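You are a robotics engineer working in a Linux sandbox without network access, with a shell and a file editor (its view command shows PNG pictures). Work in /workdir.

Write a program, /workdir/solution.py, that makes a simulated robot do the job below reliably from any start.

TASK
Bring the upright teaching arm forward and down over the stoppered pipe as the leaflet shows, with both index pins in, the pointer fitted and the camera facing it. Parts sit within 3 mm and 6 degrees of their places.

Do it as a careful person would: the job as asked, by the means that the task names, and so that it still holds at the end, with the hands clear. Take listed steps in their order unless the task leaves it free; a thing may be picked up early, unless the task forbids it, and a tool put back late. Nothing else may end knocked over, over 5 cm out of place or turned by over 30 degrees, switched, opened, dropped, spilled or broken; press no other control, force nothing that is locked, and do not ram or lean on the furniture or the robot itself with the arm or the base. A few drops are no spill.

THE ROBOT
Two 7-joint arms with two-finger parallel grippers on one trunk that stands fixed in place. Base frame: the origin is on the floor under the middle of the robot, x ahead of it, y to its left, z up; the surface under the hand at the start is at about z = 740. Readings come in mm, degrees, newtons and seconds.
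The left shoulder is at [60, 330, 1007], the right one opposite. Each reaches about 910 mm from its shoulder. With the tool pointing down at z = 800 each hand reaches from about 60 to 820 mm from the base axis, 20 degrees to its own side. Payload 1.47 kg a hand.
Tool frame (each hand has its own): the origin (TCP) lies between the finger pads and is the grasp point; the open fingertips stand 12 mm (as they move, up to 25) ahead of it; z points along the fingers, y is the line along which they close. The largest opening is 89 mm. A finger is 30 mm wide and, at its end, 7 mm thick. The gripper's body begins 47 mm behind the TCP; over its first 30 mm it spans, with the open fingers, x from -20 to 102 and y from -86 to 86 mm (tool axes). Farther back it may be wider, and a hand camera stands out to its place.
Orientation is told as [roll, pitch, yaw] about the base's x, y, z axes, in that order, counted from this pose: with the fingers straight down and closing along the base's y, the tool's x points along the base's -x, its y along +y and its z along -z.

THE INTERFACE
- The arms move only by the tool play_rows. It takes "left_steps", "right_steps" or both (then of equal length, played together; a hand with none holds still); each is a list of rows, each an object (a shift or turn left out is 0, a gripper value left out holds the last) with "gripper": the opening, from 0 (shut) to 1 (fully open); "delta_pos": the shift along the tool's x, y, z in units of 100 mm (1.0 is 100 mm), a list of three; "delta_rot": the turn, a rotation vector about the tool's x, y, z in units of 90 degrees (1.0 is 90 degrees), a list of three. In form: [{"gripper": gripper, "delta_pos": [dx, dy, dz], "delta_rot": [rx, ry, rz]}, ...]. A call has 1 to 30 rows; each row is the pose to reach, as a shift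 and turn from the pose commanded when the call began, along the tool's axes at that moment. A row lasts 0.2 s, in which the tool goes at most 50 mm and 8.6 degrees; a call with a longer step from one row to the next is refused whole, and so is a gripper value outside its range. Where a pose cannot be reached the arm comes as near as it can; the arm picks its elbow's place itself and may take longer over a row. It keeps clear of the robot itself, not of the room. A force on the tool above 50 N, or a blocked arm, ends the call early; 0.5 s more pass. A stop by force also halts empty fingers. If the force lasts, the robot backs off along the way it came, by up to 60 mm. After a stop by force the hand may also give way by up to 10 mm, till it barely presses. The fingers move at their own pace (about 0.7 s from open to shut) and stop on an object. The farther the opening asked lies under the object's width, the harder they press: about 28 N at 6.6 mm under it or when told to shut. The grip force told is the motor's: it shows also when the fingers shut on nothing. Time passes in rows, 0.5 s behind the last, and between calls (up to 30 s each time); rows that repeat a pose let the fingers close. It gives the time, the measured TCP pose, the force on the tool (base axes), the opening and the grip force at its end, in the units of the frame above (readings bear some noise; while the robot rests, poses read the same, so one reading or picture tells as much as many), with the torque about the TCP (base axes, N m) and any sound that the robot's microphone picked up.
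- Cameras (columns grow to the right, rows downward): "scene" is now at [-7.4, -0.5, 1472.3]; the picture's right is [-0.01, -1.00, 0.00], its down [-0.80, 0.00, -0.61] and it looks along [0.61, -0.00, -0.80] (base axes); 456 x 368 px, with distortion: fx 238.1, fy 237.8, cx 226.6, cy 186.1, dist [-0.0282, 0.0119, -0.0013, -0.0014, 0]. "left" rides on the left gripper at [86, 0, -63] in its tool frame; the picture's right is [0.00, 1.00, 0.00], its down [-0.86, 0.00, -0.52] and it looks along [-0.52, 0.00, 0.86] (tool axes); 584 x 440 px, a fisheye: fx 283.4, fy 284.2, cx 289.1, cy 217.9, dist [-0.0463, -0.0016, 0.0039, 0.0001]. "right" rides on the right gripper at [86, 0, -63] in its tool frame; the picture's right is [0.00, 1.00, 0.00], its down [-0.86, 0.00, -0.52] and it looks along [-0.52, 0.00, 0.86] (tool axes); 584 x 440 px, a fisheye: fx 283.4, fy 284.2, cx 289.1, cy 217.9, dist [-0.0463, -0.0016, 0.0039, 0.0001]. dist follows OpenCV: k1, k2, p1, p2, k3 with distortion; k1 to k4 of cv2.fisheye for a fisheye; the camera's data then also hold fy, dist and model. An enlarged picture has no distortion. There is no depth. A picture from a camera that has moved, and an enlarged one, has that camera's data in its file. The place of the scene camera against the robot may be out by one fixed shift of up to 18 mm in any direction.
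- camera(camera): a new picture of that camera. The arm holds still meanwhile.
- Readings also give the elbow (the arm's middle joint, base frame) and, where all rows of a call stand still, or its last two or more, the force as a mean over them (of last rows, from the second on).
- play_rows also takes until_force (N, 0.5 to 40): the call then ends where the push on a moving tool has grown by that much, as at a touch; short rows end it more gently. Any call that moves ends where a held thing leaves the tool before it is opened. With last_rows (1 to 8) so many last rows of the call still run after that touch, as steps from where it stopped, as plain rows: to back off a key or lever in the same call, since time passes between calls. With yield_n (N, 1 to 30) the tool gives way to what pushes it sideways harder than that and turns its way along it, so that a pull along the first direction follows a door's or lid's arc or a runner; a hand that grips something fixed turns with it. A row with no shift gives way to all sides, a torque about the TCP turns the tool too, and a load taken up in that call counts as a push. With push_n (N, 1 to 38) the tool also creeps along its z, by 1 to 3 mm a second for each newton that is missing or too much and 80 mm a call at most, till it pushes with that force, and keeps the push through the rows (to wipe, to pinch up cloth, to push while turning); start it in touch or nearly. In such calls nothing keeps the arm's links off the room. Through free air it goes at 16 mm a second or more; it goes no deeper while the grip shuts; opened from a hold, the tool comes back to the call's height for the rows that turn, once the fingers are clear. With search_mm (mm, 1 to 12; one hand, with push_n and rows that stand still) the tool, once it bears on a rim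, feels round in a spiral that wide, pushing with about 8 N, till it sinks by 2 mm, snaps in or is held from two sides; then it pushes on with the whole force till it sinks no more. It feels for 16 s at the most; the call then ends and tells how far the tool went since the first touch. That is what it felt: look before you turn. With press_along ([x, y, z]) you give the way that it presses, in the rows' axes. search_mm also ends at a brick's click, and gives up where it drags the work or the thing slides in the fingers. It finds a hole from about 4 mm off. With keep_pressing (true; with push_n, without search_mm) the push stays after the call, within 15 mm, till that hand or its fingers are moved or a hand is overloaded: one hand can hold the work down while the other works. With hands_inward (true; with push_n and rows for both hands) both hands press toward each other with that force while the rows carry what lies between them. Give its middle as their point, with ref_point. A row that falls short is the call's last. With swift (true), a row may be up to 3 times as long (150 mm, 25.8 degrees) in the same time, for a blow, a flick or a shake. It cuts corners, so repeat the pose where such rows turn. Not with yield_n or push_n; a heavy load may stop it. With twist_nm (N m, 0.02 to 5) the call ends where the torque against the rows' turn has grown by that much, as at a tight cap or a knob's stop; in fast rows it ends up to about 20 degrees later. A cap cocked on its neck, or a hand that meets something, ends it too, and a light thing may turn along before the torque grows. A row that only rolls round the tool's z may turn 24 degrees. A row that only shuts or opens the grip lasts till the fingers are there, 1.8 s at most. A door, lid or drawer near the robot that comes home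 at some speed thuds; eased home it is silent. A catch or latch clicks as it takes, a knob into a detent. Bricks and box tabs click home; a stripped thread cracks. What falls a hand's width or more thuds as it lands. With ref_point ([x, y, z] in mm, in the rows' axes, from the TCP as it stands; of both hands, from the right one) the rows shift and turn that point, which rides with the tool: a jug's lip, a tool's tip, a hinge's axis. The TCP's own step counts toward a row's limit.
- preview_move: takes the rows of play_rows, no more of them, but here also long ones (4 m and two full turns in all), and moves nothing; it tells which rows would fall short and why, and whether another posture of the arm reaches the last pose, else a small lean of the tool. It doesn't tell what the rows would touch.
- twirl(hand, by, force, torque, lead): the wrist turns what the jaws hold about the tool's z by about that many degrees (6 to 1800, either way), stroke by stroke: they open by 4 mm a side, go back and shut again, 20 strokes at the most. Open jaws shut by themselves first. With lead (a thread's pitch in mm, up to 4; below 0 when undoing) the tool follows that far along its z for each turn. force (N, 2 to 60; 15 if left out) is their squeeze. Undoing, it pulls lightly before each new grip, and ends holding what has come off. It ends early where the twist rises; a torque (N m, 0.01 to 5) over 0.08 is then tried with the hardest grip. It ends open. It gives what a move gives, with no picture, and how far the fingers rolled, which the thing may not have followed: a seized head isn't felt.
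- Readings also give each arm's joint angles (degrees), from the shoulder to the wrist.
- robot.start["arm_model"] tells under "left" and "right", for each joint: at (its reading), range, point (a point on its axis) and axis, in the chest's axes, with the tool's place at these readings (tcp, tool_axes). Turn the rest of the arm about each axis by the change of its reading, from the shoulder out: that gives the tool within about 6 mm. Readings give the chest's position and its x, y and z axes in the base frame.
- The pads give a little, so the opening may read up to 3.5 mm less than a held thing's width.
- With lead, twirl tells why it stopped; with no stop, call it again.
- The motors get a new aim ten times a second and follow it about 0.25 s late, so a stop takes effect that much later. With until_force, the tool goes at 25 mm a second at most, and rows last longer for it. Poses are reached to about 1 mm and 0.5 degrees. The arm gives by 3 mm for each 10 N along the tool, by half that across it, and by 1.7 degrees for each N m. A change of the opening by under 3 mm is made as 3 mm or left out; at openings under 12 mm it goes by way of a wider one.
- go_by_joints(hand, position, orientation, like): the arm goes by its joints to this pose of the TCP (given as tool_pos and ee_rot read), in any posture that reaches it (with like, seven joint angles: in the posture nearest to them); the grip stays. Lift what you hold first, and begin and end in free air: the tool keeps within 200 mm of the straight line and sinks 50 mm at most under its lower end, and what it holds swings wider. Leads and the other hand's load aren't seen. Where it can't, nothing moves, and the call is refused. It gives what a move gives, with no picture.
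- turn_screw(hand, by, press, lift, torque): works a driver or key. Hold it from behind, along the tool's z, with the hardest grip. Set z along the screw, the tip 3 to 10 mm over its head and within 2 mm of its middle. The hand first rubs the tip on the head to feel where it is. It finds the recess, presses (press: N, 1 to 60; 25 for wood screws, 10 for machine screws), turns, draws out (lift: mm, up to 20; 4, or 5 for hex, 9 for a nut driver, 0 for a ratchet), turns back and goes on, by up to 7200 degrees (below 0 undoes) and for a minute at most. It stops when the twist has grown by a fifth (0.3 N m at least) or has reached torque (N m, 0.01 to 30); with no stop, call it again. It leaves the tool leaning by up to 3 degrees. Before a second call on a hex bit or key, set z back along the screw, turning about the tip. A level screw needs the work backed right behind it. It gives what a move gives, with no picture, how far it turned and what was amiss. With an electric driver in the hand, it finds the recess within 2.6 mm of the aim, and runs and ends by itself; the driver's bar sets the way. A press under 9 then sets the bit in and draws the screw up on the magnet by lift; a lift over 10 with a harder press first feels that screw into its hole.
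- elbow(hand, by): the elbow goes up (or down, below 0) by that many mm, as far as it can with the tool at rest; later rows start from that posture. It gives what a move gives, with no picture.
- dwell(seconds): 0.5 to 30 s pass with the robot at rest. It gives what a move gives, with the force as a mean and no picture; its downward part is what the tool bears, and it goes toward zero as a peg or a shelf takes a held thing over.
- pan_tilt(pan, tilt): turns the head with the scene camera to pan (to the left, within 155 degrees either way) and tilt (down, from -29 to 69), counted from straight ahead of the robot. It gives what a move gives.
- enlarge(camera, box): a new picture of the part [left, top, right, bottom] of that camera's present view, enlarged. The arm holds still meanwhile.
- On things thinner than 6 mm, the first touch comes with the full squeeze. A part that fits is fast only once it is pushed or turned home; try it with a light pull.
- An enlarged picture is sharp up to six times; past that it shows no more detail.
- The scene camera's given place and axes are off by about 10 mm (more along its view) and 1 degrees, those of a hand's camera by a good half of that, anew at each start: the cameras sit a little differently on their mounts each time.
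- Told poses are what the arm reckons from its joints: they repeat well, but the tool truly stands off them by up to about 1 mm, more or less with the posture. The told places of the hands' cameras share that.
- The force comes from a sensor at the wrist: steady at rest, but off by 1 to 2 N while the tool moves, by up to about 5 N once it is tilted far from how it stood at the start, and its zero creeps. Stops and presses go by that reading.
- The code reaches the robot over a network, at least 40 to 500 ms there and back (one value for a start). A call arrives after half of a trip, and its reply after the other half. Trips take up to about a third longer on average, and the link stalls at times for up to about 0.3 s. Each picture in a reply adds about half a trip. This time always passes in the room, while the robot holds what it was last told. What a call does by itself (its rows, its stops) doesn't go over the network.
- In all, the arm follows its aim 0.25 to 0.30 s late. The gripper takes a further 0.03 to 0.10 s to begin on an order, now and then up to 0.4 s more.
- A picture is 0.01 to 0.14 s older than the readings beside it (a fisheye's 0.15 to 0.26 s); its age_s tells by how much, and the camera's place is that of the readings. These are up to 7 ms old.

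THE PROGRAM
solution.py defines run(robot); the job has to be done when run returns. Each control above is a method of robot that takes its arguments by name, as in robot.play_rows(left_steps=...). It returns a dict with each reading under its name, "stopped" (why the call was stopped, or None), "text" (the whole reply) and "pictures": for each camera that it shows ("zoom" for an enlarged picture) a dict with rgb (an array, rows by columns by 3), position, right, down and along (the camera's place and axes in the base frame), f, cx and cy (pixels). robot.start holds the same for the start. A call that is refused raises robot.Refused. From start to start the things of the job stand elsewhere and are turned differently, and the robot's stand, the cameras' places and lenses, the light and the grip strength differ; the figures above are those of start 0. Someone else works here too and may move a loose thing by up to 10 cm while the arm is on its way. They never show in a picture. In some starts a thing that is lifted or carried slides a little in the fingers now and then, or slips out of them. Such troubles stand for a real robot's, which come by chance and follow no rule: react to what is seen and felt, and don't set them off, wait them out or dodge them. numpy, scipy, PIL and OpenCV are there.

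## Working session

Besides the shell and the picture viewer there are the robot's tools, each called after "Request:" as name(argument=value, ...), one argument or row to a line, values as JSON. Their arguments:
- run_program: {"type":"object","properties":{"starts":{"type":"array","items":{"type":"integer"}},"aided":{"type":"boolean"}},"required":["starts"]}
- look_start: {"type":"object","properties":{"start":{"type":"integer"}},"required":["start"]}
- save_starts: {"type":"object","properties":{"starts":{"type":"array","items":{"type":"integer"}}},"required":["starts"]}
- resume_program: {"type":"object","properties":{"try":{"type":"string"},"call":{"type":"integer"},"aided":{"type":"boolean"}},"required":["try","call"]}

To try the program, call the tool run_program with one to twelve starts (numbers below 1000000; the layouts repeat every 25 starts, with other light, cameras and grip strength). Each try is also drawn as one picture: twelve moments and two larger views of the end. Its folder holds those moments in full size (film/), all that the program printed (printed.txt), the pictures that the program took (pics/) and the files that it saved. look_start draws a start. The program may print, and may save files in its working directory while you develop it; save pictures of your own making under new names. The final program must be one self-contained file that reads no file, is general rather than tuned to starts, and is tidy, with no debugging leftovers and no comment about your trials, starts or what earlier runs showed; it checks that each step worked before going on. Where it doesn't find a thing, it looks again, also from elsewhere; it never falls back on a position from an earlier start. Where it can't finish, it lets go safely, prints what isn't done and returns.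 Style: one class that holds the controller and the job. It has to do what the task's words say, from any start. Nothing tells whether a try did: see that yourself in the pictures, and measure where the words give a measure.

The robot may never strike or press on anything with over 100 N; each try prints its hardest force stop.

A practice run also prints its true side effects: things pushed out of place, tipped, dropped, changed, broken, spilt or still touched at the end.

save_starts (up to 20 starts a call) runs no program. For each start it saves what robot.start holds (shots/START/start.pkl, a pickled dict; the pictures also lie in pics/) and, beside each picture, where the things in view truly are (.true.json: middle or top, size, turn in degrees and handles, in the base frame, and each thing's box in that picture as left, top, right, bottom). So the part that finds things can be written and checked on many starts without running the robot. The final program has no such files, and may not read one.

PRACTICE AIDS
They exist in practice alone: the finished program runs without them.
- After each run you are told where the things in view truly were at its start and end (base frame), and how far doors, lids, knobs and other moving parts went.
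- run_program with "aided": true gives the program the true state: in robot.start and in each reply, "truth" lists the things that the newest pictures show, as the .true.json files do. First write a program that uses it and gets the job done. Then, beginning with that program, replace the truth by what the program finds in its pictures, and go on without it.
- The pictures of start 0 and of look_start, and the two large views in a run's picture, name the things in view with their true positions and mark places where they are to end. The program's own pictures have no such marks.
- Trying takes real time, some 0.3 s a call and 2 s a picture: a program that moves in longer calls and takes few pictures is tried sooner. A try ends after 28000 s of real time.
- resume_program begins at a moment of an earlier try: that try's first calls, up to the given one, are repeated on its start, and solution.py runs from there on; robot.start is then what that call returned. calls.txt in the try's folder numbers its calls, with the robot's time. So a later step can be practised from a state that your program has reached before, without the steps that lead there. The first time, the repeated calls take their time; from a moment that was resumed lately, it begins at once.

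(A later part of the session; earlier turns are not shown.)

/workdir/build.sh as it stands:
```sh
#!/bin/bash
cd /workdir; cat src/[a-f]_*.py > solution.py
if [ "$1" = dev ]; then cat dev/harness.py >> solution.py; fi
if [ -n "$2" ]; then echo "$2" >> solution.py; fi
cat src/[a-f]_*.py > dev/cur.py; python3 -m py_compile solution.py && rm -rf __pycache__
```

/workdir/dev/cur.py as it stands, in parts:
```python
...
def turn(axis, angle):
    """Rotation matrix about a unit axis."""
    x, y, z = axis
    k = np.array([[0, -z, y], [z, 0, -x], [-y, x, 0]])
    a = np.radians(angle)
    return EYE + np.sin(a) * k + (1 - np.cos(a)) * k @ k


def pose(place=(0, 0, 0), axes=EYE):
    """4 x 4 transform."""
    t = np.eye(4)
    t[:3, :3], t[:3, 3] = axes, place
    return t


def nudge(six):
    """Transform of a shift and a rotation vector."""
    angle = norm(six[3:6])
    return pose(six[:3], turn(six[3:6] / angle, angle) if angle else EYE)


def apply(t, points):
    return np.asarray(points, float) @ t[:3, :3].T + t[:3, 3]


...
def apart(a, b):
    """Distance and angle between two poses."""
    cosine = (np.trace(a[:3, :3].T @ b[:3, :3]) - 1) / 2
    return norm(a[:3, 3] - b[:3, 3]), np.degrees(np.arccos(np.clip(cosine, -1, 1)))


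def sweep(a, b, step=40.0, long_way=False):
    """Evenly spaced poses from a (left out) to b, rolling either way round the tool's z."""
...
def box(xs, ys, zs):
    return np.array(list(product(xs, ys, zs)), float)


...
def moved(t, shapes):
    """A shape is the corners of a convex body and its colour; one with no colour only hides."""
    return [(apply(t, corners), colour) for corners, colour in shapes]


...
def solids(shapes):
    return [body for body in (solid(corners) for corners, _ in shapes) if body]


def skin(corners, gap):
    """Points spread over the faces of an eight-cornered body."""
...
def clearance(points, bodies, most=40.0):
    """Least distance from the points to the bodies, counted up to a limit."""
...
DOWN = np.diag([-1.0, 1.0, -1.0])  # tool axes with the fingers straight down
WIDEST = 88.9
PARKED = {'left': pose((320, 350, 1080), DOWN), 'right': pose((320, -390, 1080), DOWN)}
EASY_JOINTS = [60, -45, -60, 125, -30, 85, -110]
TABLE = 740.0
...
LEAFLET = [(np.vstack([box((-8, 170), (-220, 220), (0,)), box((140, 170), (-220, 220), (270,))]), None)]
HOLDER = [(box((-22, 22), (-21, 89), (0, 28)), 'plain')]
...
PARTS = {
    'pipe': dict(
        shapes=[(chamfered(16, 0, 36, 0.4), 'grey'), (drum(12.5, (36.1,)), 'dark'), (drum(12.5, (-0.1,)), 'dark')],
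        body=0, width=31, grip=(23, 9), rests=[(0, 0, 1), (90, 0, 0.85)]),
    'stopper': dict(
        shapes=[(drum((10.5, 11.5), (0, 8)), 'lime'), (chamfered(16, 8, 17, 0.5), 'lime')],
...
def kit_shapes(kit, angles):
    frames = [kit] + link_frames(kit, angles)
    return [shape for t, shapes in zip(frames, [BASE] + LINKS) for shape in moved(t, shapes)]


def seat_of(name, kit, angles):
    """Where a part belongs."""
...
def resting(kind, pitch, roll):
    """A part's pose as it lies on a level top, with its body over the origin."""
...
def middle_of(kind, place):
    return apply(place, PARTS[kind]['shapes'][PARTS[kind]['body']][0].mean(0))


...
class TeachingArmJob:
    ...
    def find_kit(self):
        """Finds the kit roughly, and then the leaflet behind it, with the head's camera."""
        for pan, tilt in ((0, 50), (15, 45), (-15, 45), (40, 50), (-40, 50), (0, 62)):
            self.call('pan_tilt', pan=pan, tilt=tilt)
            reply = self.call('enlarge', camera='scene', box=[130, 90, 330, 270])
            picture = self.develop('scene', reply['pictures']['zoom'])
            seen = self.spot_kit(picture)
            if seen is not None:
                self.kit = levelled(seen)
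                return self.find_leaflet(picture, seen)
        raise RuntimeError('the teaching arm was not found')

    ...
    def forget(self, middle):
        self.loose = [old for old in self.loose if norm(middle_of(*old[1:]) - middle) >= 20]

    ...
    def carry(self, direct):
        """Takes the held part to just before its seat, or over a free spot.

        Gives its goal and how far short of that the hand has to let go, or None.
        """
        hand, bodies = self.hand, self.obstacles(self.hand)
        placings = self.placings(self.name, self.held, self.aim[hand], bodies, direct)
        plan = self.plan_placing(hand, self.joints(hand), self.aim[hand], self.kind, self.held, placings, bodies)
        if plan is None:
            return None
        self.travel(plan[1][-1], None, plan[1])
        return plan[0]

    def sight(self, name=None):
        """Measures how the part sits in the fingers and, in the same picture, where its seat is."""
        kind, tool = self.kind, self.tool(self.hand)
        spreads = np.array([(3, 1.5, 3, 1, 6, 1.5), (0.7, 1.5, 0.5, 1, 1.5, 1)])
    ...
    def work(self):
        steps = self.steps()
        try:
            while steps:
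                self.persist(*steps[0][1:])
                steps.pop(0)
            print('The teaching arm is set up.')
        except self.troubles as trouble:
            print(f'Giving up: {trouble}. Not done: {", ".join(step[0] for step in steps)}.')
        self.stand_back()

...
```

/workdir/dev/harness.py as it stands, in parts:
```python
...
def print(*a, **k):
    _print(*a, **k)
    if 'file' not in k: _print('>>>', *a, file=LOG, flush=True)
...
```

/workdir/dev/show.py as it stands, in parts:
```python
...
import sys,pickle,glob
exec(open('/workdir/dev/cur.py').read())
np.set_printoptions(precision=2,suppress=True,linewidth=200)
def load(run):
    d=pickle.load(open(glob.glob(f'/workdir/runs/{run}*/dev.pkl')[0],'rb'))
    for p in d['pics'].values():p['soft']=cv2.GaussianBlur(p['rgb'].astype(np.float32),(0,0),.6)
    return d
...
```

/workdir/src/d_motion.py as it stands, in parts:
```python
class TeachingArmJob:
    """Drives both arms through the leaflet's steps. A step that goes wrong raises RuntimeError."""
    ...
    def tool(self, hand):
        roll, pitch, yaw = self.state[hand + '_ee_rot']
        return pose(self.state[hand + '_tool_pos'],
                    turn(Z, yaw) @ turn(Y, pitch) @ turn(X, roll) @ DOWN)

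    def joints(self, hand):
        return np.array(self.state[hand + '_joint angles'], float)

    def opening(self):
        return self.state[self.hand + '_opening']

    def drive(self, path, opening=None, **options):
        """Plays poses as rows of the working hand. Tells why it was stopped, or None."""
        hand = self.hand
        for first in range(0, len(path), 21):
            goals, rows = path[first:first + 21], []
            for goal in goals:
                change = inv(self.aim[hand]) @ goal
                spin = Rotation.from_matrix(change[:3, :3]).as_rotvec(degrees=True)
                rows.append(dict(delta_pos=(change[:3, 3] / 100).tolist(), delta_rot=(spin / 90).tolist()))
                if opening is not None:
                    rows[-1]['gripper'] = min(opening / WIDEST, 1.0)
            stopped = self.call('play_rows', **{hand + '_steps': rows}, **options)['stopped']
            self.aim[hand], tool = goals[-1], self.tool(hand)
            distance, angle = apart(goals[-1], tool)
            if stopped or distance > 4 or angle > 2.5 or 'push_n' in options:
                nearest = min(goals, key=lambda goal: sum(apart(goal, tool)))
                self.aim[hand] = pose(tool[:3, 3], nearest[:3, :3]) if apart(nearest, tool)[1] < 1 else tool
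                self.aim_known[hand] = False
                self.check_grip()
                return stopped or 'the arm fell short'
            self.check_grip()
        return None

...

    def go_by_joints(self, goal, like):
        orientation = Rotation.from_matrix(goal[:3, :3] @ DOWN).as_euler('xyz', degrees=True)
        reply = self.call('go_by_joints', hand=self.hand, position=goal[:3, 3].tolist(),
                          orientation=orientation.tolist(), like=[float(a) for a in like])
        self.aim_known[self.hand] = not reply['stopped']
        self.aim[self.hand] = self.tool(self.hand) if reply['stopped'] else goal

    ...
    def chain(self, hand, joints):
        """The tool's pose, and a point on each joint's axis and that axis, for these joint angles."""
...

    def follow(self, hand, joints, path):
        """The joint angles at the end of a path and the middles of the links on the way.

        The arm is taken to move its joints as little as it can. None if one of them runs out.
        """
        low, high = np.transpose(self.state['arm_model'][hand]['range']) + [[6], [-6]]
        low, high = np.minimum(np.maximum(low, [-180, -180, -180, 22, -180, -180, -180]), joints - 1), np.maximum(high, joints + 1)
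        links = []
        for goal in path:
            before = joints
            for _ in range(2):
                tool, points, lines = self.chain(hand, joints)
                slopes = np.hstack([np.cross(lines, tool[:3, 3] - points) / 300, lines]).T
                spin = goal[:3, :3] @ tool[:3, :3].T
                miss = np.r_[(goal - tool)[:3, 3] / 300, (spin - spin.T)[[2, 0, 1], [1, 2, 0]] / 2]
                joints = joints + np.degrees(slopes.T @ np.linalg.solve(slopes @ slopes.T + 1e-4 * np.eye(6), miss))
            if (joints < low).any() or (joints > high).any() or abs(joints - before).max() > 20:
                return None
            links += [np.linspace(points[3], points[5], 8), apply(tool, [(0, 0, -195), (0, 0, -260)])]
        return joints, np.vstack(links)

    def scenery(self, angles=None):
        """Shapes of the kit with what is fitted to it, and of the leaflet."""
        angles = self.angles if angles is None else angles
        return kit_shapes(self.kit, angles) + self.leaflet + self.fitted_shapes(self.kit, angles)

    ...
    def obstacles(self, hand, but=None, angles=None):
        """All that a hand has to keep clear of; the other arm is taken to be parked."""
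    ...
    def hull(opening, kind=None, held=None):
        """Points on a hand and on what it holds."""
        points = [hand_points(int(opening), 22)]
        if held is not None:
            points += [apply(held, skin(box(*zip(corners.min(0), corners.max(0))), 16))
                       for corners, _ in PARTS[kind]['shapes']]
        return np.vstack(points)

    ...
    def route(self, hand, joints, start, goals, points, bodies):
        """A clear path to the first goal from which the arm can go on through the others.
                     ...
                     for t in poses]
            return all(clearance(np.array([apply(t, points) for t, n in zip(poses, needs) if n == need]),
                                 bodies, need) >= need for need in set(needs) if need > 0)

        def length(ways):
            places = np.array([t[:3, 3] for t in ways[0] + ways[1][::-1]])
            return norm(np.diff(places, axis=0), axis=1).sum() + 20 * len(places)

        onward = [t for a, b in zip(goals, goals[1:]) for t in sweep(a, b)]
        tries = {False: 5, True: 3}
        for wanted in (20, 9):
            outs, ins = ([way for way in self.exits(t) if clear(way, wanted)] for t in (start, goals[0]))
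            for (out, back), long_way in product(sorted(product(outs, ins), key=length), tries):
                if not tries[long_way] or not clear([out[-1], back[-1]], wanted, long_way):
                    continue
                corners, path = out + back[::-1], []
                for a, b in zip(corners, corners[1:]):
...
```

```bash
cd /workdir && cat dev/kin.py | head -50; python3 - <<'E'
import sys,time;sys.path.insert(0,'/workdir/dev')
from show import *
d=load('019');st=d['states'][35]
j=TeachingArmJob.__new__(TeachingArmJob);j.__dict__.update(st)
print(j.state['arm_model']['left']['range'], j.state['arm_model']['left']['point'], j.state['arm_model']['left']['axis'],j.state['arm_model']['left']['at'])
J0=np.array([62, -61, -35, 131, -30, 102, -144.])
bodies=j.obstacles('left')
for yaw in range(-30,300,30):
    g=pose((623,-105,800),turn(Z,yaw)@DOWN)
    path=sweep(PARKED['left'],pose((420,0,900),turn(Z,yaw/2)@DOWN))+sweep(pose((420,0,900),turn(Z,yaw/2)@DOWN),g)
    f=j.follow('left',J0,path)
    print(yaw,None if f is None else (f[0].round(),clearance(f[1],bodies,150),[round(clearance(f[1],[b],150)) for b in bodies]))
E
```

```text
exec(open('/workdir/dev/base.py').read())
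import re
class Kin:
    def __init__(s,st,h):
        m=st['arm_model'][h];s.c=np.array(st['chest position']);s.at=np.array(m['at']);s.P=np.array(m['point'])+s.c;s.A=np.array(m['axis']);s.A/=np.linalg.norm(s.A,axis=1)[:,None]
        s.tcp=np.array(m['tcp'])+s.c;s.R=np.array(m['tool_axes']).T;s.rng=np.array(m['range'])
    def fk(s,q):
        R=np.eye(3);t=np.zeros(3);P=[];A=[]
        for i in range(7):
            P.append(R@s.P[i]+t);A.append(R@s.A[i])
            Q=Rot.from_rotvec(s.A[i]*np.radians(q[i]-s.at[i])).as_matrix();t=t+R@(s.P[i]-Q@s.P[i]);R=R@Q
        return R@s.tcp+t,R@s.R,np.array(P),np.array(A)
    def step(s,q,p,R,W=np.ones(7)):
        for _ in range(4):
            p0,R0_,P,A=s.fk(q);J=np.vstack([np.cross(A,p-P).T/300,A.T])*W
            e=np.r_[(p-p0)/300,Rot.from_matrix(R@R0_.T).as_rotvec()]
            q=q+W*np.degrees(J.T@np.linalg.solve(J@J.T+1e-4*np.eye(6),e))
        return q
def parse(f,h):
    out=[]
    for l in open(f):
        m=re.match(r't\d+ '+h+r' (\[.*?\]) (\[.*?\]).* J (\[.*?\])',l)
        if m:out.append([np.array(eval(x),float) for x in m.groups()])
    return out
if __name__=='__main__':
    st=pickle.load(open('shots/0/start.pkl','rb'))
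    for h,f in(('left','runs/007_start0/printed.txt'),('right','runs/007_start0/printed.txt')):
        k=Kin(st,h);S=parse(f,h)
        for a,b in zip(S,S[1:]):
            if np.abs(a[2]-b[2]).max()<8:continue
            q=a[2];Ra=rpy(*a[1]);rv=Rot.from_matrix(Ra.T@rpy(*b[1])).as_rotvec()
            for t in np.linspace(0,1,30):q=k.step(q,a[0]+t*(b[0]-a[0]),Ra@Rot.from_rotvec(rv*t).as_matrix())
            print(b[0].round(),b[2],(q-b[2]).round(),k.fk(b[2])[2][3].round())
[[-175.0, 175.0], [-116.0, 118.0], [-175.0, 175.0], [-3.0, 181.0], [-175.0, 175.0], [-95.0, 178.0], [-175.0, 175.0]] [[60.0, 330.0, 0.0], [60.0, 330.0, 0.0], [-20.2, 393.2, 274.6], [25.8, 375.0, 292.2], [347.3, 234.0, 285.3], [347.3, 234.0, 285.3], [416.1, 202.0, 188.1]] [[0.0, 0.0, -1.0], [0.6193, 0.7852, 0.0], [0.2737, -0.2159, -0.9373], [0.3982, 0.9125, -0.0939], [-0.8807, 0.4089, 0.2391], [0.4211, 0.907, -0.0002], [0.0015, -0.0005, 1.0]] [38.26, -20.4, -15.63, 123.6, -5.54, 76.26, -155.2]
-30 None
0 (array([  52.,   69.,  -38.,   44.,   36.,   75., -154.]), np.float64(85.42287447387486), [150, 150, 150, 150, 150, 150, 150, 150, 150, 150, 150, 150, 150, 150, 135, 142, 116, 111, 141, 107, 134, 134, 150, 150, 150, 150, 150, 150, 150, 85, 150, 150, 150, 150, 150, 150, 150, 150, 150, 150, 150, 150, 150, 150, 150, 150])
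30 (array([  52.,   69.,  -37.,   44.,   35.,   75., -124.]), np.float64(92.48167029301726), [150, 150, 150, 150, 150, 150, 150, 150, 150, 150, 150, 150, 150, 150, 136, 143, 116, 111, 142, 107, 134, 134, 150, 150, 150, 150, 150, 150, 150, 92, 150, 150, 150, 150, 150, 150, 150, 150, 150, 150, 150, 150, 150, 150, 150, 150])
60 (array([ 52.,  69., -36.,  44.,  35.,  75., -94.]), np.float64(99.23498902680029), [150, 150, 150, 150, 150, 150, 150, 150, 150, 150, 150, 150, 150, 150, 136, 143, 116, 111, 142, 107, 135, 135, 150, 150, 150, 150, 150, 150, 150, 99, 150, 150, 150, 150, 150, 150, 150, 150, 150, 150, 150, 150, 150, 150, 150, 150])
90 (array([ 51.,  68., -35.,  44.,  34.,  75., -63.]), np.float64(105.48774888344423), [150, 150, 150, 150, 150, 150, 150, 150, 150, 150, 150, 150, 150, 150, 136, 143, 117, 111, 142, 108, 135, 135, 150, 150, 150, 150, 150, 150, 150, 105, 150, 150, 150, 150, 150, 150, 150, 150, 150, 150, 150, 150, 150, 150, 150, 150])
120 (array([ 51.,  68., -34.,  44.,  33.,  75., -33.]), np.float64(109.61246218519247), [150, 150, 150, 150, 150, 150, 150, 150, 150, 150, 150, 150, 150, 150, 136, 143, 116, 111, 144, 112, 136, 135, 150, 150, 150, 150, 150, 150, 150, 110, 150, 150, 150, 150, 150, 150, 150, 150, 150, 150, 150, 150, 150, 150, 150, 150])
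150 (array([ 51.,  68., -34.,  44.,  32.,  74.,  -3.]), np.float64(109.3629497869001), [150, 150, 150, 150, 150, 150, 150, 150, 150, 150, 150, 150, 150, 150, 136, 141, 117, 109, 145, 111, 136, 136, 150, 150, 150, 150, 150, 150, 150, 114, 150, 150, 150, 150, 150, 150, 150, 150, 150, 150, 150, 150, 150, 150, 150, 150])
180 (array([ 50.,  68., -33.,  44.,  31.,  74.,  27.]), np.float64(108.6977320133368), [150, 150, 150, 150, 150, 150, 150, 150, 150, 150, 150, 150, 150, 150, 137, 140, 118, 109, 145, 110, 136, 136, 150, 150, 150, 150, 150, 150, 150, 112, 150, 150, 150, 150, 150, 150, 150, 150, 150, 150, 150, 150, 150, 150, 150, 150])
210 (array([ 50.,  68., -32.,  44.,  31.,  74.,  58.]), np.float64(109.19692822758542), [150, 150, 150, 150, 150, 150, 150, 150, 150, 150, 150, 150, 150, 150, 137, 140, 118, 111, 145, 109, 136, 136, 150, 150, 150, 150, 150, 150, 150, 118, 150, 150, 150, 150, 150, 150, 150, 150, 150, 150, 150, 150, 150, 150, 150, 150])
240 (array([ 50.,  68., -32.,  44.,  30.,  74.,  88.]), np.float64(108.48555847266995), [150, 150, 150, 150, 150, 150, 150, 150, 150, 150, 150, 150, 150, 150, 137, 139, 118, 112, 145, 108, 136, 136, 150, 150, 150, 150, 150, 150, 150, 123, 150, 150, 150, 150, 150, 150, 150, 150, 150, 150, 150, 150, 150, 150, 150, 150])
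270 (array([ 50.,  68., -31.,  44.,  30.,  74., 118.]), np.float64(107.36555584916141), [150, 150, 150, 150, 150, 150, 150, 150, 150, 150, 150, 150, 150, 150, 137, 139, 119, 109, 145, 107, 136, 136, 150, 150, 150, 150, 150, 150, 150, 123, 150, 150, 150, 150, 150, 150, 150, 150, 150, 150, 150, 150, 150, 150, 150, 150])
```

```bash
cd /workdir && python3 - <<'E'
import json,glob
for n in range(12):
    T={}
    for f in glob.glob(f'shots/{n}/**/*.true.json',recursive=True):
        j=json.load(open(f));j=j if isinstance(j,list) else j.get('things',j)
        for t in j:T[(t['name'],tuple(t['centre']))]=t
    print(n,' | '.join('%s %s y%s t%s'%(t['name'].split()[-1],[int(c) for c in t['centre']],t.get('yaw'),t.get('tilt')) for t in T.values() if 'hose' not in t['name'] and 'wrist' not in t['name'] and 'forearm' not in t['name']).replace('.0',''))
E
```

```text
0 pin [465, 4, 748] y-79 t90 | pin [504, -114, 748] y-91 t90 | pipe [535, 235, 758] y150 t0 | stopper [761, 150, 748] y-145 t0 | camera [401, -145, 752] y-157 t90 | pointer [659, -262, 797] y-83 t1 | arm [628, 110, 896] yNone tNone
1 pin [474, 78, 748] y-52 t90 | pin [462, -7, 748] y-89 t90 | pipe [462, 191, 758] y160 t0 | stopper [663, 287, 748] y131 t0 | camera [605, -164, 752] y142 t90 | pointer [439, -132, 797] y-125 t1 | holder [466, -151, 754] y-125 t0 | arm [628, 160, 896] yNone tNone
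2 pin [469, -14, 748] y-63 t90 | pin [485, -78, 748] y-65 t90 | pipe [654, 252, 758] y-10 t0 | stopper [619, 191, 748] y-141 t0 | camera [466, -147, 752] y-15 t90 | pointer [607, -318, 797] y-70 t1 | arm [628, 60, 896] yNone tNone
3 pin [459, 42, 748] y-119 t90 | pin [475, -83, 748] y-70 t90 | pipe [370, 104, 758] y161 t0 | stopper [594, 295, 748] y26 t0 | camera [409, -150, 775] y-79 t0 | pointer [514, -317, 797] y-65 t1 | arm [628, 60, 896] yNone tNone | holder [545, -303, 754] y-65 t0
4 pin [470, 94, 748] y-104 t90 | pin [498, 149, 748] y-75 t90 | pipe [743, 240, 758] y9 t0 | stopper [521, 260, 748] y-2 t0 | camera [678, -209, 752] y-3 t90 | pointer [530, -140, 797] y-115 t1 | arm [628, 160, 896] yNone tNone | holder [560, -154, 754] y-115 t0
5 pin [445, 13, 748] y-92 t90 | pin [455, -54, 748] y-91 t90 | pipe [535, 158, 758] y53 t0 | stopper [508, 74, 748] y24 t0 | camera [485, -162, 775] y-76 t0 | pointer [663, -220, 797] y-83 t1 | arm [628, 60, 896] yNone tNone | holder [697, -217, 754] y-83 t0
6 pin [476, 112, 748] y-110 t90 | pin [493, 2, 748] y-92 t90 | pipe [403, 47, 758] y17 t0 | stopper [589, 367, 748] y177 t0 | camera [466, -83, 752] y21 t90 | pointer [498, -205, 797] y-67 t1 | arm [628, 160, 896] yNone tNone | holder [530, -192, 754] y-67 t0
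7 pin [528, 136, 748] y-59 t90 | pin [483, -80, 748] y-83 t90 | pipe [440, 121, 758] y102 t0 | stopper [475, -27, 748] y42 t0 | camera [465, -205, 752] y-68 t90 | pointer [543, -249, 797] y-94 t1 | arm [628, 60, 896] yNone tNone | holder [576, -252, 754] y-94 t0
8 pin [502, 132, 748] y-73 t90 | pin [501, -4, 748] y-86 t90 | pipe [433, 217, 758] y-171 t0 | stopper [544, 260, 748] y-153 t0 | camera [508, -184, 752] y-98 t90 | pointer [605, -119, 797] y-90 t1 | arm [628, 160, 896] yNone tNone | holder [639, -119, 754] y-90 t0
9 pin [443, -35, 748] y-111 t90 | pin [460, 37, 748] y-62 t90 | pipe [617, 221, 758] y-75 t0 | stopper [674, 174, 748] y9 t0 | camera [678, -274, 752] y43 t90 | pointer [524, -294, 797] y-68 t1 | arm [628, 60, 896] yNone tNone
10 pin [460, 67, 748] y-73 t90 | pin [489, -104, 748] y-93 t90 | pipe [426, -6, 758] y68 t0 | stopper [541, 358, 748] y65 t0 | camera [504, -195, 752] y145 t90 | pointer [541, -238, 797] y-64 t1 | arm [628, 110, 896] yNone tNone | holder [572, -224, 754] y-64 t0
11 pin [565, 244, 748] y-76 t90 | pin [475, 96, 748] y-97 t90 | pipe [425, 275, 758] y-34 t0 | stopper [687, 410, 748] y34 t0 | camera [403, -139, 775] y-131 t0 | pointer [561, -174, 797] y-128 t1 | arm [628, 160, 896] yNone tNone | holder [587, -195, 754] y-128 t0
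```

```bash
cd /workdir && python3 - <<'E'
def rep(a,b,n=1):
    global s
    assert s.count(a)>=1,a
    s=s.replace(a,b)
p='src/d_motion.py';s=open(p).read()
a=s.index("    def follow(");b=s.index("    def scenery(")
s=s[:a]+'''    def reach(self, hand, joints, goal):
        """The nearest joint angles for a pose close by, or None if a joint runs out.

        With them come the middles of the links, and the joints' way that leaves the tool at rest.
        """
        low, high = np.transpose(self.state['arm_model'][hand]['range']) + JOINT_MARGINS
        angles = joints
        for _ in range(2):
            tool, points, lines = self.chain(hand, angles)
            slopes = np.hstack([np.cross(lines, tool[:3, 3] - points) / 300, lines]).T
            spin = goal[:3, :3] @ tool[:3, :3].T
            miss = np.r_[(goal - tool)[:3, 3] / 300, (spin - spin.T)[[2, 0, 1], [1, 2, 0]] / 2]
            angles = angles + np.degrees(slopes.T @ np.linalg.solve(slopes @ slopes.T + 1e-4 * np.eye(6), miss))
        if ((angles < np.minimum(low, joints - 0.1)) | (angles > np.maximum(high, joints + 0.1))
                | (abs(angles - joints) > 20)).any():
            return None
        links = np.vstack([np.linspace(points[3], points[5], 8), apply(tool, [(0, 0, -195), (0, 0, -260)])])
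        return angles, links, slopes

    def follow(self, hand, joints, path):
        """The joint angles at the end of a path and the middles of the links on the way, or None."""
        links = []
        for goal in path:
            reached = self.reach(hand, joints, goal)
            if reached is None:
                return None
            joints = reached[0]
            links.append(reached[1])
        return joints, np.vstack(links)

    def eased(self, hand, joints, bodies):
        """Postures, from this one on, that swing the elbow to its easy place with the tool at rest."""
        postures, tool = [joints], self.chain(hand, joints)[0]
        reached = self.reach(hand, joints, tool)
        while reached and abs(joints[2] - EASY_JOINTS[2]) > (20 if postures[1:] else 40):
            free = np.linalg.svd(reached[2])[2][-1]
            if abs(free[2]) < 0.25:
                break
            reached = self.reach(hand, joints + free * np.copysign(20, free[2] * (EASY_JOINTS[2] - joints[2])), tool)
            if not reached or clearance(reached[1], bodies, 80) < 65:
                break
            joints = reached[0]
            postures.append(joints)
        return postures

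'''+s[b:]
rep("With them come the middles of the links, and the joints' way that leaves the tool at rest.","With them come the middles of the links, and how the joints move the tool there.")
rep('''        onward = [t for a, b''','''        joints = self.eased(hand, joints, bodies)[-1]
        onward = [t for a, b''')
rep('''        hand = self.hand
        if path is None:
            widest = max(opening or 0, self.opening())
            plan = self.route(hand, self.joints(hand), self.aim[hand], [goal],
                              self.hull(widest, self.kind, self.held), self.obstacles(hand))
            if plan is None:
                raise RuntimeError(f'no clear route for the {hand} hand')
            path = plan[0]
''','''        hand, bodies = self.hand, self.obstacles(self.hand)
        if path is None:
            widest = max(opening or 0, self.opening())
            plan = self.route(hand, self.joints(hand), self.aim[hand], [goal],
                              self.hull(widest, self.kind, self.held), bodies)
            if plan is None:
                raise RuntimeError(f'no clear route for the {hand} hand')
            path = plan[0]
        for posture in self.eased(hand, self.joints(hand), bodies)[1:]:
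            self.go_by_joints(self.aim[hand], posture)
''')
open(p,'w').write(s)
p='src/b_models.py';s=open(p).read()
rep("EASY_JOINTS = [60, -45, -60, 125, -30, 85, -110]","EASY_JOINTS = [55, -55, -35, 130, -30, 100, -145]\nJOINT_MARGINS = [[6, 6, 6, 25, 6, 6, 6], [-6] * 7]")
open(p,'w').write(s)
E
cat > dev/sim.py <<'E'
# kinematic dry run of the whole job with perception stubbed
import sys,pickle,glob,json,time,traceback
exec(open('/workdir/dev/cur.py').read())
np.set_printoptions(precision=0,suppress=True,linewidth=200)
import warnings; warnings.filterwarnings('ignore', message='Gimbal')
def truth(n):
    T={}
    for f in glob.glob(f'/workdir/shots/{n}/**/*.true.json',recursive=True):
        j=json.load(open(f));j=j if isinstance(j,list) else j.get('things',j)
        for t in j:T[(t['name'],tuple(t['centre']))]=t
    L=[];holder=[]
    for t in T.values():
        k=t['name'].split()[-1];c=np.array(t['centre'],float)
        if k=='arm':Y=c[1]
        if k not in PARTS:continue
        pitch=90 if t['tilt']>45 else 0
        yaw={'pin':t['yaw'],'camera':t['yaw']+90*(pitch>0)}.get(k,0)
        r=pose(axes=turn(Z,yaw))@resting(k,pitch,0)
        mid=apply(r,(0,0,max(c[:,2].max() for c,_ in PARTS[k]['shapes'])/2))
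        place=pose((c[0]-mid[0],c[1]-mid[1],740))@r;L.append((.8,k,place))
        if k=='pointer':holder=moved(pose((c[0],c[1],740),turn(Z,t['yaw'])),HOLDER)
    return Y,L,holder
class R:
    class Refused(Exception):pass
class Sim(TeachingArmJob):
    verbose=False
    def setup(s,Y,L,holder,leaf):s.T=(Y,L,holder,leaf);s.notes=[];s.n=0;s.cpu=0;s.t0=time.process_time();s.bad=[];s.cmd=dict(s.aim)
    def step(s,h,goal):
        q=s.joints(h)
        for _ in range(3):
            tool,points,lines=s.chain(h,q);J=np.hstack([np.cross(lines,tool[:3,3]-points)/300,lines]).T
            e=np.r_[(goal-tool)[:3,3]/300,Rotation.from_matrix(goal[:3,:3]@tool[:3,:3].T).as_rotvec()]
            q=q+np.degrees(J.T@np.linalg.solve(J@J.T+1e-4*np.eye(6),e))
        lo,hi=np.transpose(s.state['arm_model'][h]['range'])
        if ((q<lo)|(q>hi)).any() or q[3]<12:s.bad.append(('limit',h,q.round()))
        s.state[h+'_joint angles']=q;s.state[h+'_tool_pos']=goal[:3,3];s.state[h+'_ee_rot']=Rotation.from_matrix(goal[:3,:3]@DOWN).as_euler('xyz',degrees=True);s.cmd[h]=goal
    def call(s,control,**a):
        s.n+=1;h=s.hand;s.cpu=max(s.cpu,time.process_time()-s.t0)
        if control=='play_rows':
            c=s.cmd[h]
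            for r in a[h+'_steps']:
                if 'delta_pos' in r:
                    g=c@nudge(np.r_[np.array(r['delta_pos'])*100,np.array(r['delta_rot'])*90]);d=apart(s.cmd[h],g)
                    if d[0]>50 or d[1]>8.6:s.bad.append(('long row',d))
                    s.step(h,g)
                if 'gripper' in r:s.state[h+'_opening']=r['gripper']*WIDEST
        if control=='go_by_joints':
            g=pose(a['position'],Rotation.from_euler('xyz',a['orientation'],degrees=True).as_matrix()@DOWN);like=np.array(a['like'])
            for _ in range(30):
                r=s.reach(h,s.joints(h),g)
                if r is None:break
                f=np.linalg.svd(r[2])[2][-1];k=f@(like-s.joints(h))
                if abs(k)<.3:break
                s.state[h+'_joint angles']=s.joints(h)+f*np.clip(k,-6,6);s.step(h,g)
            s.step(h,g)
        if s.verbose and control!='pan_tilt':print('  ',control[:2],h[0],len(a.get(h+'_steps',[])),s.state[h+'_tool_pos'],s.state[h+'_ee_rot'],s.joints(h))
        s.t0=time.process_time();return dict(stopped=None)
    def find_kit(s):
        s.kit=pose((623,s.T[0],740));s.leaflet_place=s.T[3];s.leaflet=moved(s.kit@s.leaflet_place,LEAFLET)
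    def look_from(s,*v):
        r=super().look_from(*v)
        if not r:s.notes.append('nolook %s %d'%(s.hand[0],v[1]))
        return r
    def snap(s):return dict(camera=s.hand,tool=s.tool(s.hand))
    def zoom(s,*a):return []
    def spot_kit(s,p):return s.kit
    def reconcile(s,*a):return 1
    def survey(s,*p):
        if not s.holder:s.loose=list(s.T[1]);s.holder=s.T[2]
    def examine(s,kind,place):s.forget(middle_of(kind,place));s.loose.append((1,kind,place));return place
    def close_on(s,w):s.state[s.hand+'_opening']=w;return True
    def sight(s,name=None):return name and seat_of(name,s.kit,s.angles)
    def inspect(s,name):return seat_of(name,s.kit,s.angles)
    def measure(s):pass
    def plan_pick(s,name,place):
        r=super().plan_pick(name,place);s.notes.append('%s:%s%d'%(name[:4],r[0][0],r[1][1]));return r
    def put_down(s):
        super().put_down();s.notes.append('down')
    def feed(s,name,seat,short=0):
        if short:s.notes.append('short%g'%short)
        super().feed(name,seat,short)
    def persist(s,step,*a):
        if s.verbose:print('STEP',step.__name__,a)
        return step(*a)
def scatter(Y,L,holder,rng):
    # move each loose part by up to 10 cm, keeping it clear of the others and of the kit
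    out=[]
    for sc,k,p in L:
        for _ in range(100):
            a=rng.uniform(0,360);d=turn(Z,a)@X*rng.uniform(0,100);m=middle_of(k,p)*(1,1,0)
            t=pose(m+d,turn(Z,rng.uniform(-40,40)))@pose(-m);q=t@p
            hs=moved(t,holder) if k=='pointer' else []
            pts=np.vstack([skin(box(*zip(c.min(0),c.max(0))),8) for c,_ in moved(q,PARTS[k]['shapes'])+hs])
            others=[x for _,kk,pp in out+L[len(out)+1:] for x in moved(pp,PARTS[kk]['shapes'])]+(holder if k!='pointer' else [])
            if clearance(pts,solids(others+kit_shapes(pose((623,Y,740)),np.zeros(3))))>15 and pts[:,0].min()>330 and (pts[:,0].max()<710 or pts[:,1].min()>Y+90):break
        else:q=p;hs=holder
        if k=='pointer':holder=hs
        out.append((sc,k,q))
    return out,holder
def go(n,seed=0,verbose=False):
    r=R();r.start=pickle.load(open(f'/workdir/shots/{n}/start.pkl','rb'));j=Sim(r);j.verbose=verbose
    Y,L,holder=truth(n);rng=np.random.default_rng(seed*100+n)
    if seed:L,holder=scatter(Y,L,holder,rng)
    if verbose:print([(k,middle_of(k,p)) for _,k,p in L])
    j.setup(Y,L,holder,pose((rng.uniform(100,160),rng.uniform(-215,-90),0),turn(Z,rng.uniform(-7,7))));t0=time.time()
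    import io,contextlib;o=io.StringIO()
    with contextlib.redirect_stdout(sys.stdout if verbose else o):j.work()
    return '%d/%d %.0fs cpu%.0f n%d %s | %s %s'%(n,seed,time.time()-t0,j.cpu,j.n,' '.join(j.notes),o.getvalue().replace('The teaching arm is set up.','OK').strip()[:100],j.bad[:2] or '')
def go2(a):return go(*a)
if __name__=='__main__':
    if sys.argv[1]=='v':print(go(int(sys.argv[2]),int(sys.argv[3]),True))
    else:
        from multiprocessing import Pool
        with Pool(2) as P:
            for l in P.imap(go2,[(n,int(s)) for s in sys.argv[1:] for n in range(12)]):print(l,flush=True)
E
./build.sh dev; export OMP_NUM_THREADS=1; time python3 dev/sim.py 0
```

```text
0/0 16s cpu0 n20 nolook l 275 | Giving up: the pipe lies out of reach. Not done: pipe, stopper, upper arm, forearm, wrist, joint ang 
1/0 27s cpu9 n159 nolook l 275 pipe:r0 stop:l0 shou:l0 elbo:l0 short16.5 poin:r0 came:r-20 down came:r0 | OK 
2/0 66s cpu0 n21 nolook l 70 nolook l 250 | Giving up: the pipe lies out of reach. Not done: pipe, stopper, upper arm, forearm, wrist, joint ang 
3/0 4s cpu0 n21 nolook l 70 nolook l 250 pipe:r0 | Giving up: no clear route for the left hand. Not done: pipe, stopper, upper arm, forearm, wrist, joi 
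4/0 16s cpu15 n23 nolook l 275 | Giving up: the pipe lies out of reach. Not done: pipe, stopper, upper arm, forearm, wrist, joint ang 
5/0 7s cpu0 n21 nolook l 70 nolook l 250 pipe:r0 | Giving up: no clear route for the left hand. Not done: pipe, stopper, upper arm, forearm, wrist, joi 
6/0 7s cpu1 n176 nolook l 275 pipe:l0 stop:l0 shou:r0 elbo:l0 short16.5 poin:r0 came:r0 down came:r0 down came:r0 down came:r0 down | Giving up: no grip on the camera reaches its seat. Not done: camera.
The hand could not be taken cle 
7/0 5s cpu0 n21 nolook l 70 nolook l 250 pipe:r0 | Giving up: no clear route for the left hand. Not done: pipe, stopper, upper arm, forearm, wrist, joi 
8/0 17s cpu16 n23 nolook l 275 | Giving up: the pipe lies out of reach. Not done: pipe, stopper, upper arm, forearm, wrist, joint ang 
9/0 3s cpu2 n6 nolook r 0 nolook r 0 nolook r 0 nolook r -70 nolook r -180 nolook r -270 | Giving up: the right hand did not get a good look at the teaching arm. Not done: finding the kit, pi 
10/0 32s cpu21 n172 nolook l 275 pipe:l0 stop:l0 shou:l0 elbo:l0 short16.5 poin:r0 came:r0 down came:r0 down came:r0 down came:r0 down | Giving up: no grip on the camera reaches its seat. Not done: camera. [('limit', 'right', array([  42.,   34.,  -23.,   73.,   13.,   75., -176.])), ('limit', 'right', array([  44.,   35.,  -27.,   73.,   16.,   76., -177.]))]
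11/0 16s cpu15 n23 nolook l 275 | Giving up: the pipe lies out of reach. Not done: pipe, stopper, upper arm, forearm, wrist, joint ang 
real	1m56.084s
user	3m34.967s
sys	0m0.155s
```

```bash
cd /workdir; ls; wc -l src/*.py dev/*.py; cat build.sh
```

```text
build.sh
dev
m.png
m2.png
mont.py
pics
runs
shots
solution.py
src
start0
tr.py
   144 src/a_head.py
   172 src/b_models.py
   200 src/c_vision.py
   262 src/d_motion.py
   271 src/e_seeing.py
   459 src/f_job.py
    32 dev/ba.py
    92 dev/base.py
    32 dev/bundle.py
    19 dev/collect.py
  1508 dev/cur.py
    13 dev/e1.py
    19 dev/e2.py
    31 dev/e3.py
    36 dev/e4.py
    47 dev/e5.py
    21 dev/e6.py
    26 dev/e7.py
    26 dev/e8.py
   103 dev/eng.py
    38 dev/geo.py
    81 dev/harness.py
    31 dev/k1.py
    33 dev/kin.py
     9 dev/lm.py
    21 dev/o1.py
     8 dev/o2.py
     8 dev/o3.py
     8 dev/o4.py
    15 dev/o5.py
    23 dev/o6.py
    39 dev/show.py
   115 dev/sim.py
    26 dev/t_cal.py
     7 dev/t_det.py
    29 dev/t_dim.py
    23 dev/t_elbow.py
    27 dev/t_kit.py
    16 dev/t_pad.py
    21 dev/t_pad2.py
  4091 total
#!/bin/bash
cd /workdir; cat src/[a-f]_*.py > solution.py
if [ "$1" = dev ]; then cat dev/harness.py >> solution.py; fi
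if [ -n "$2" ]; then echo "$2" >> solution.py; fi
cat src/[a-f]_*.py > dev/cur.py; python3 -m py_compile solution.py && rm -rf __pycache__
```

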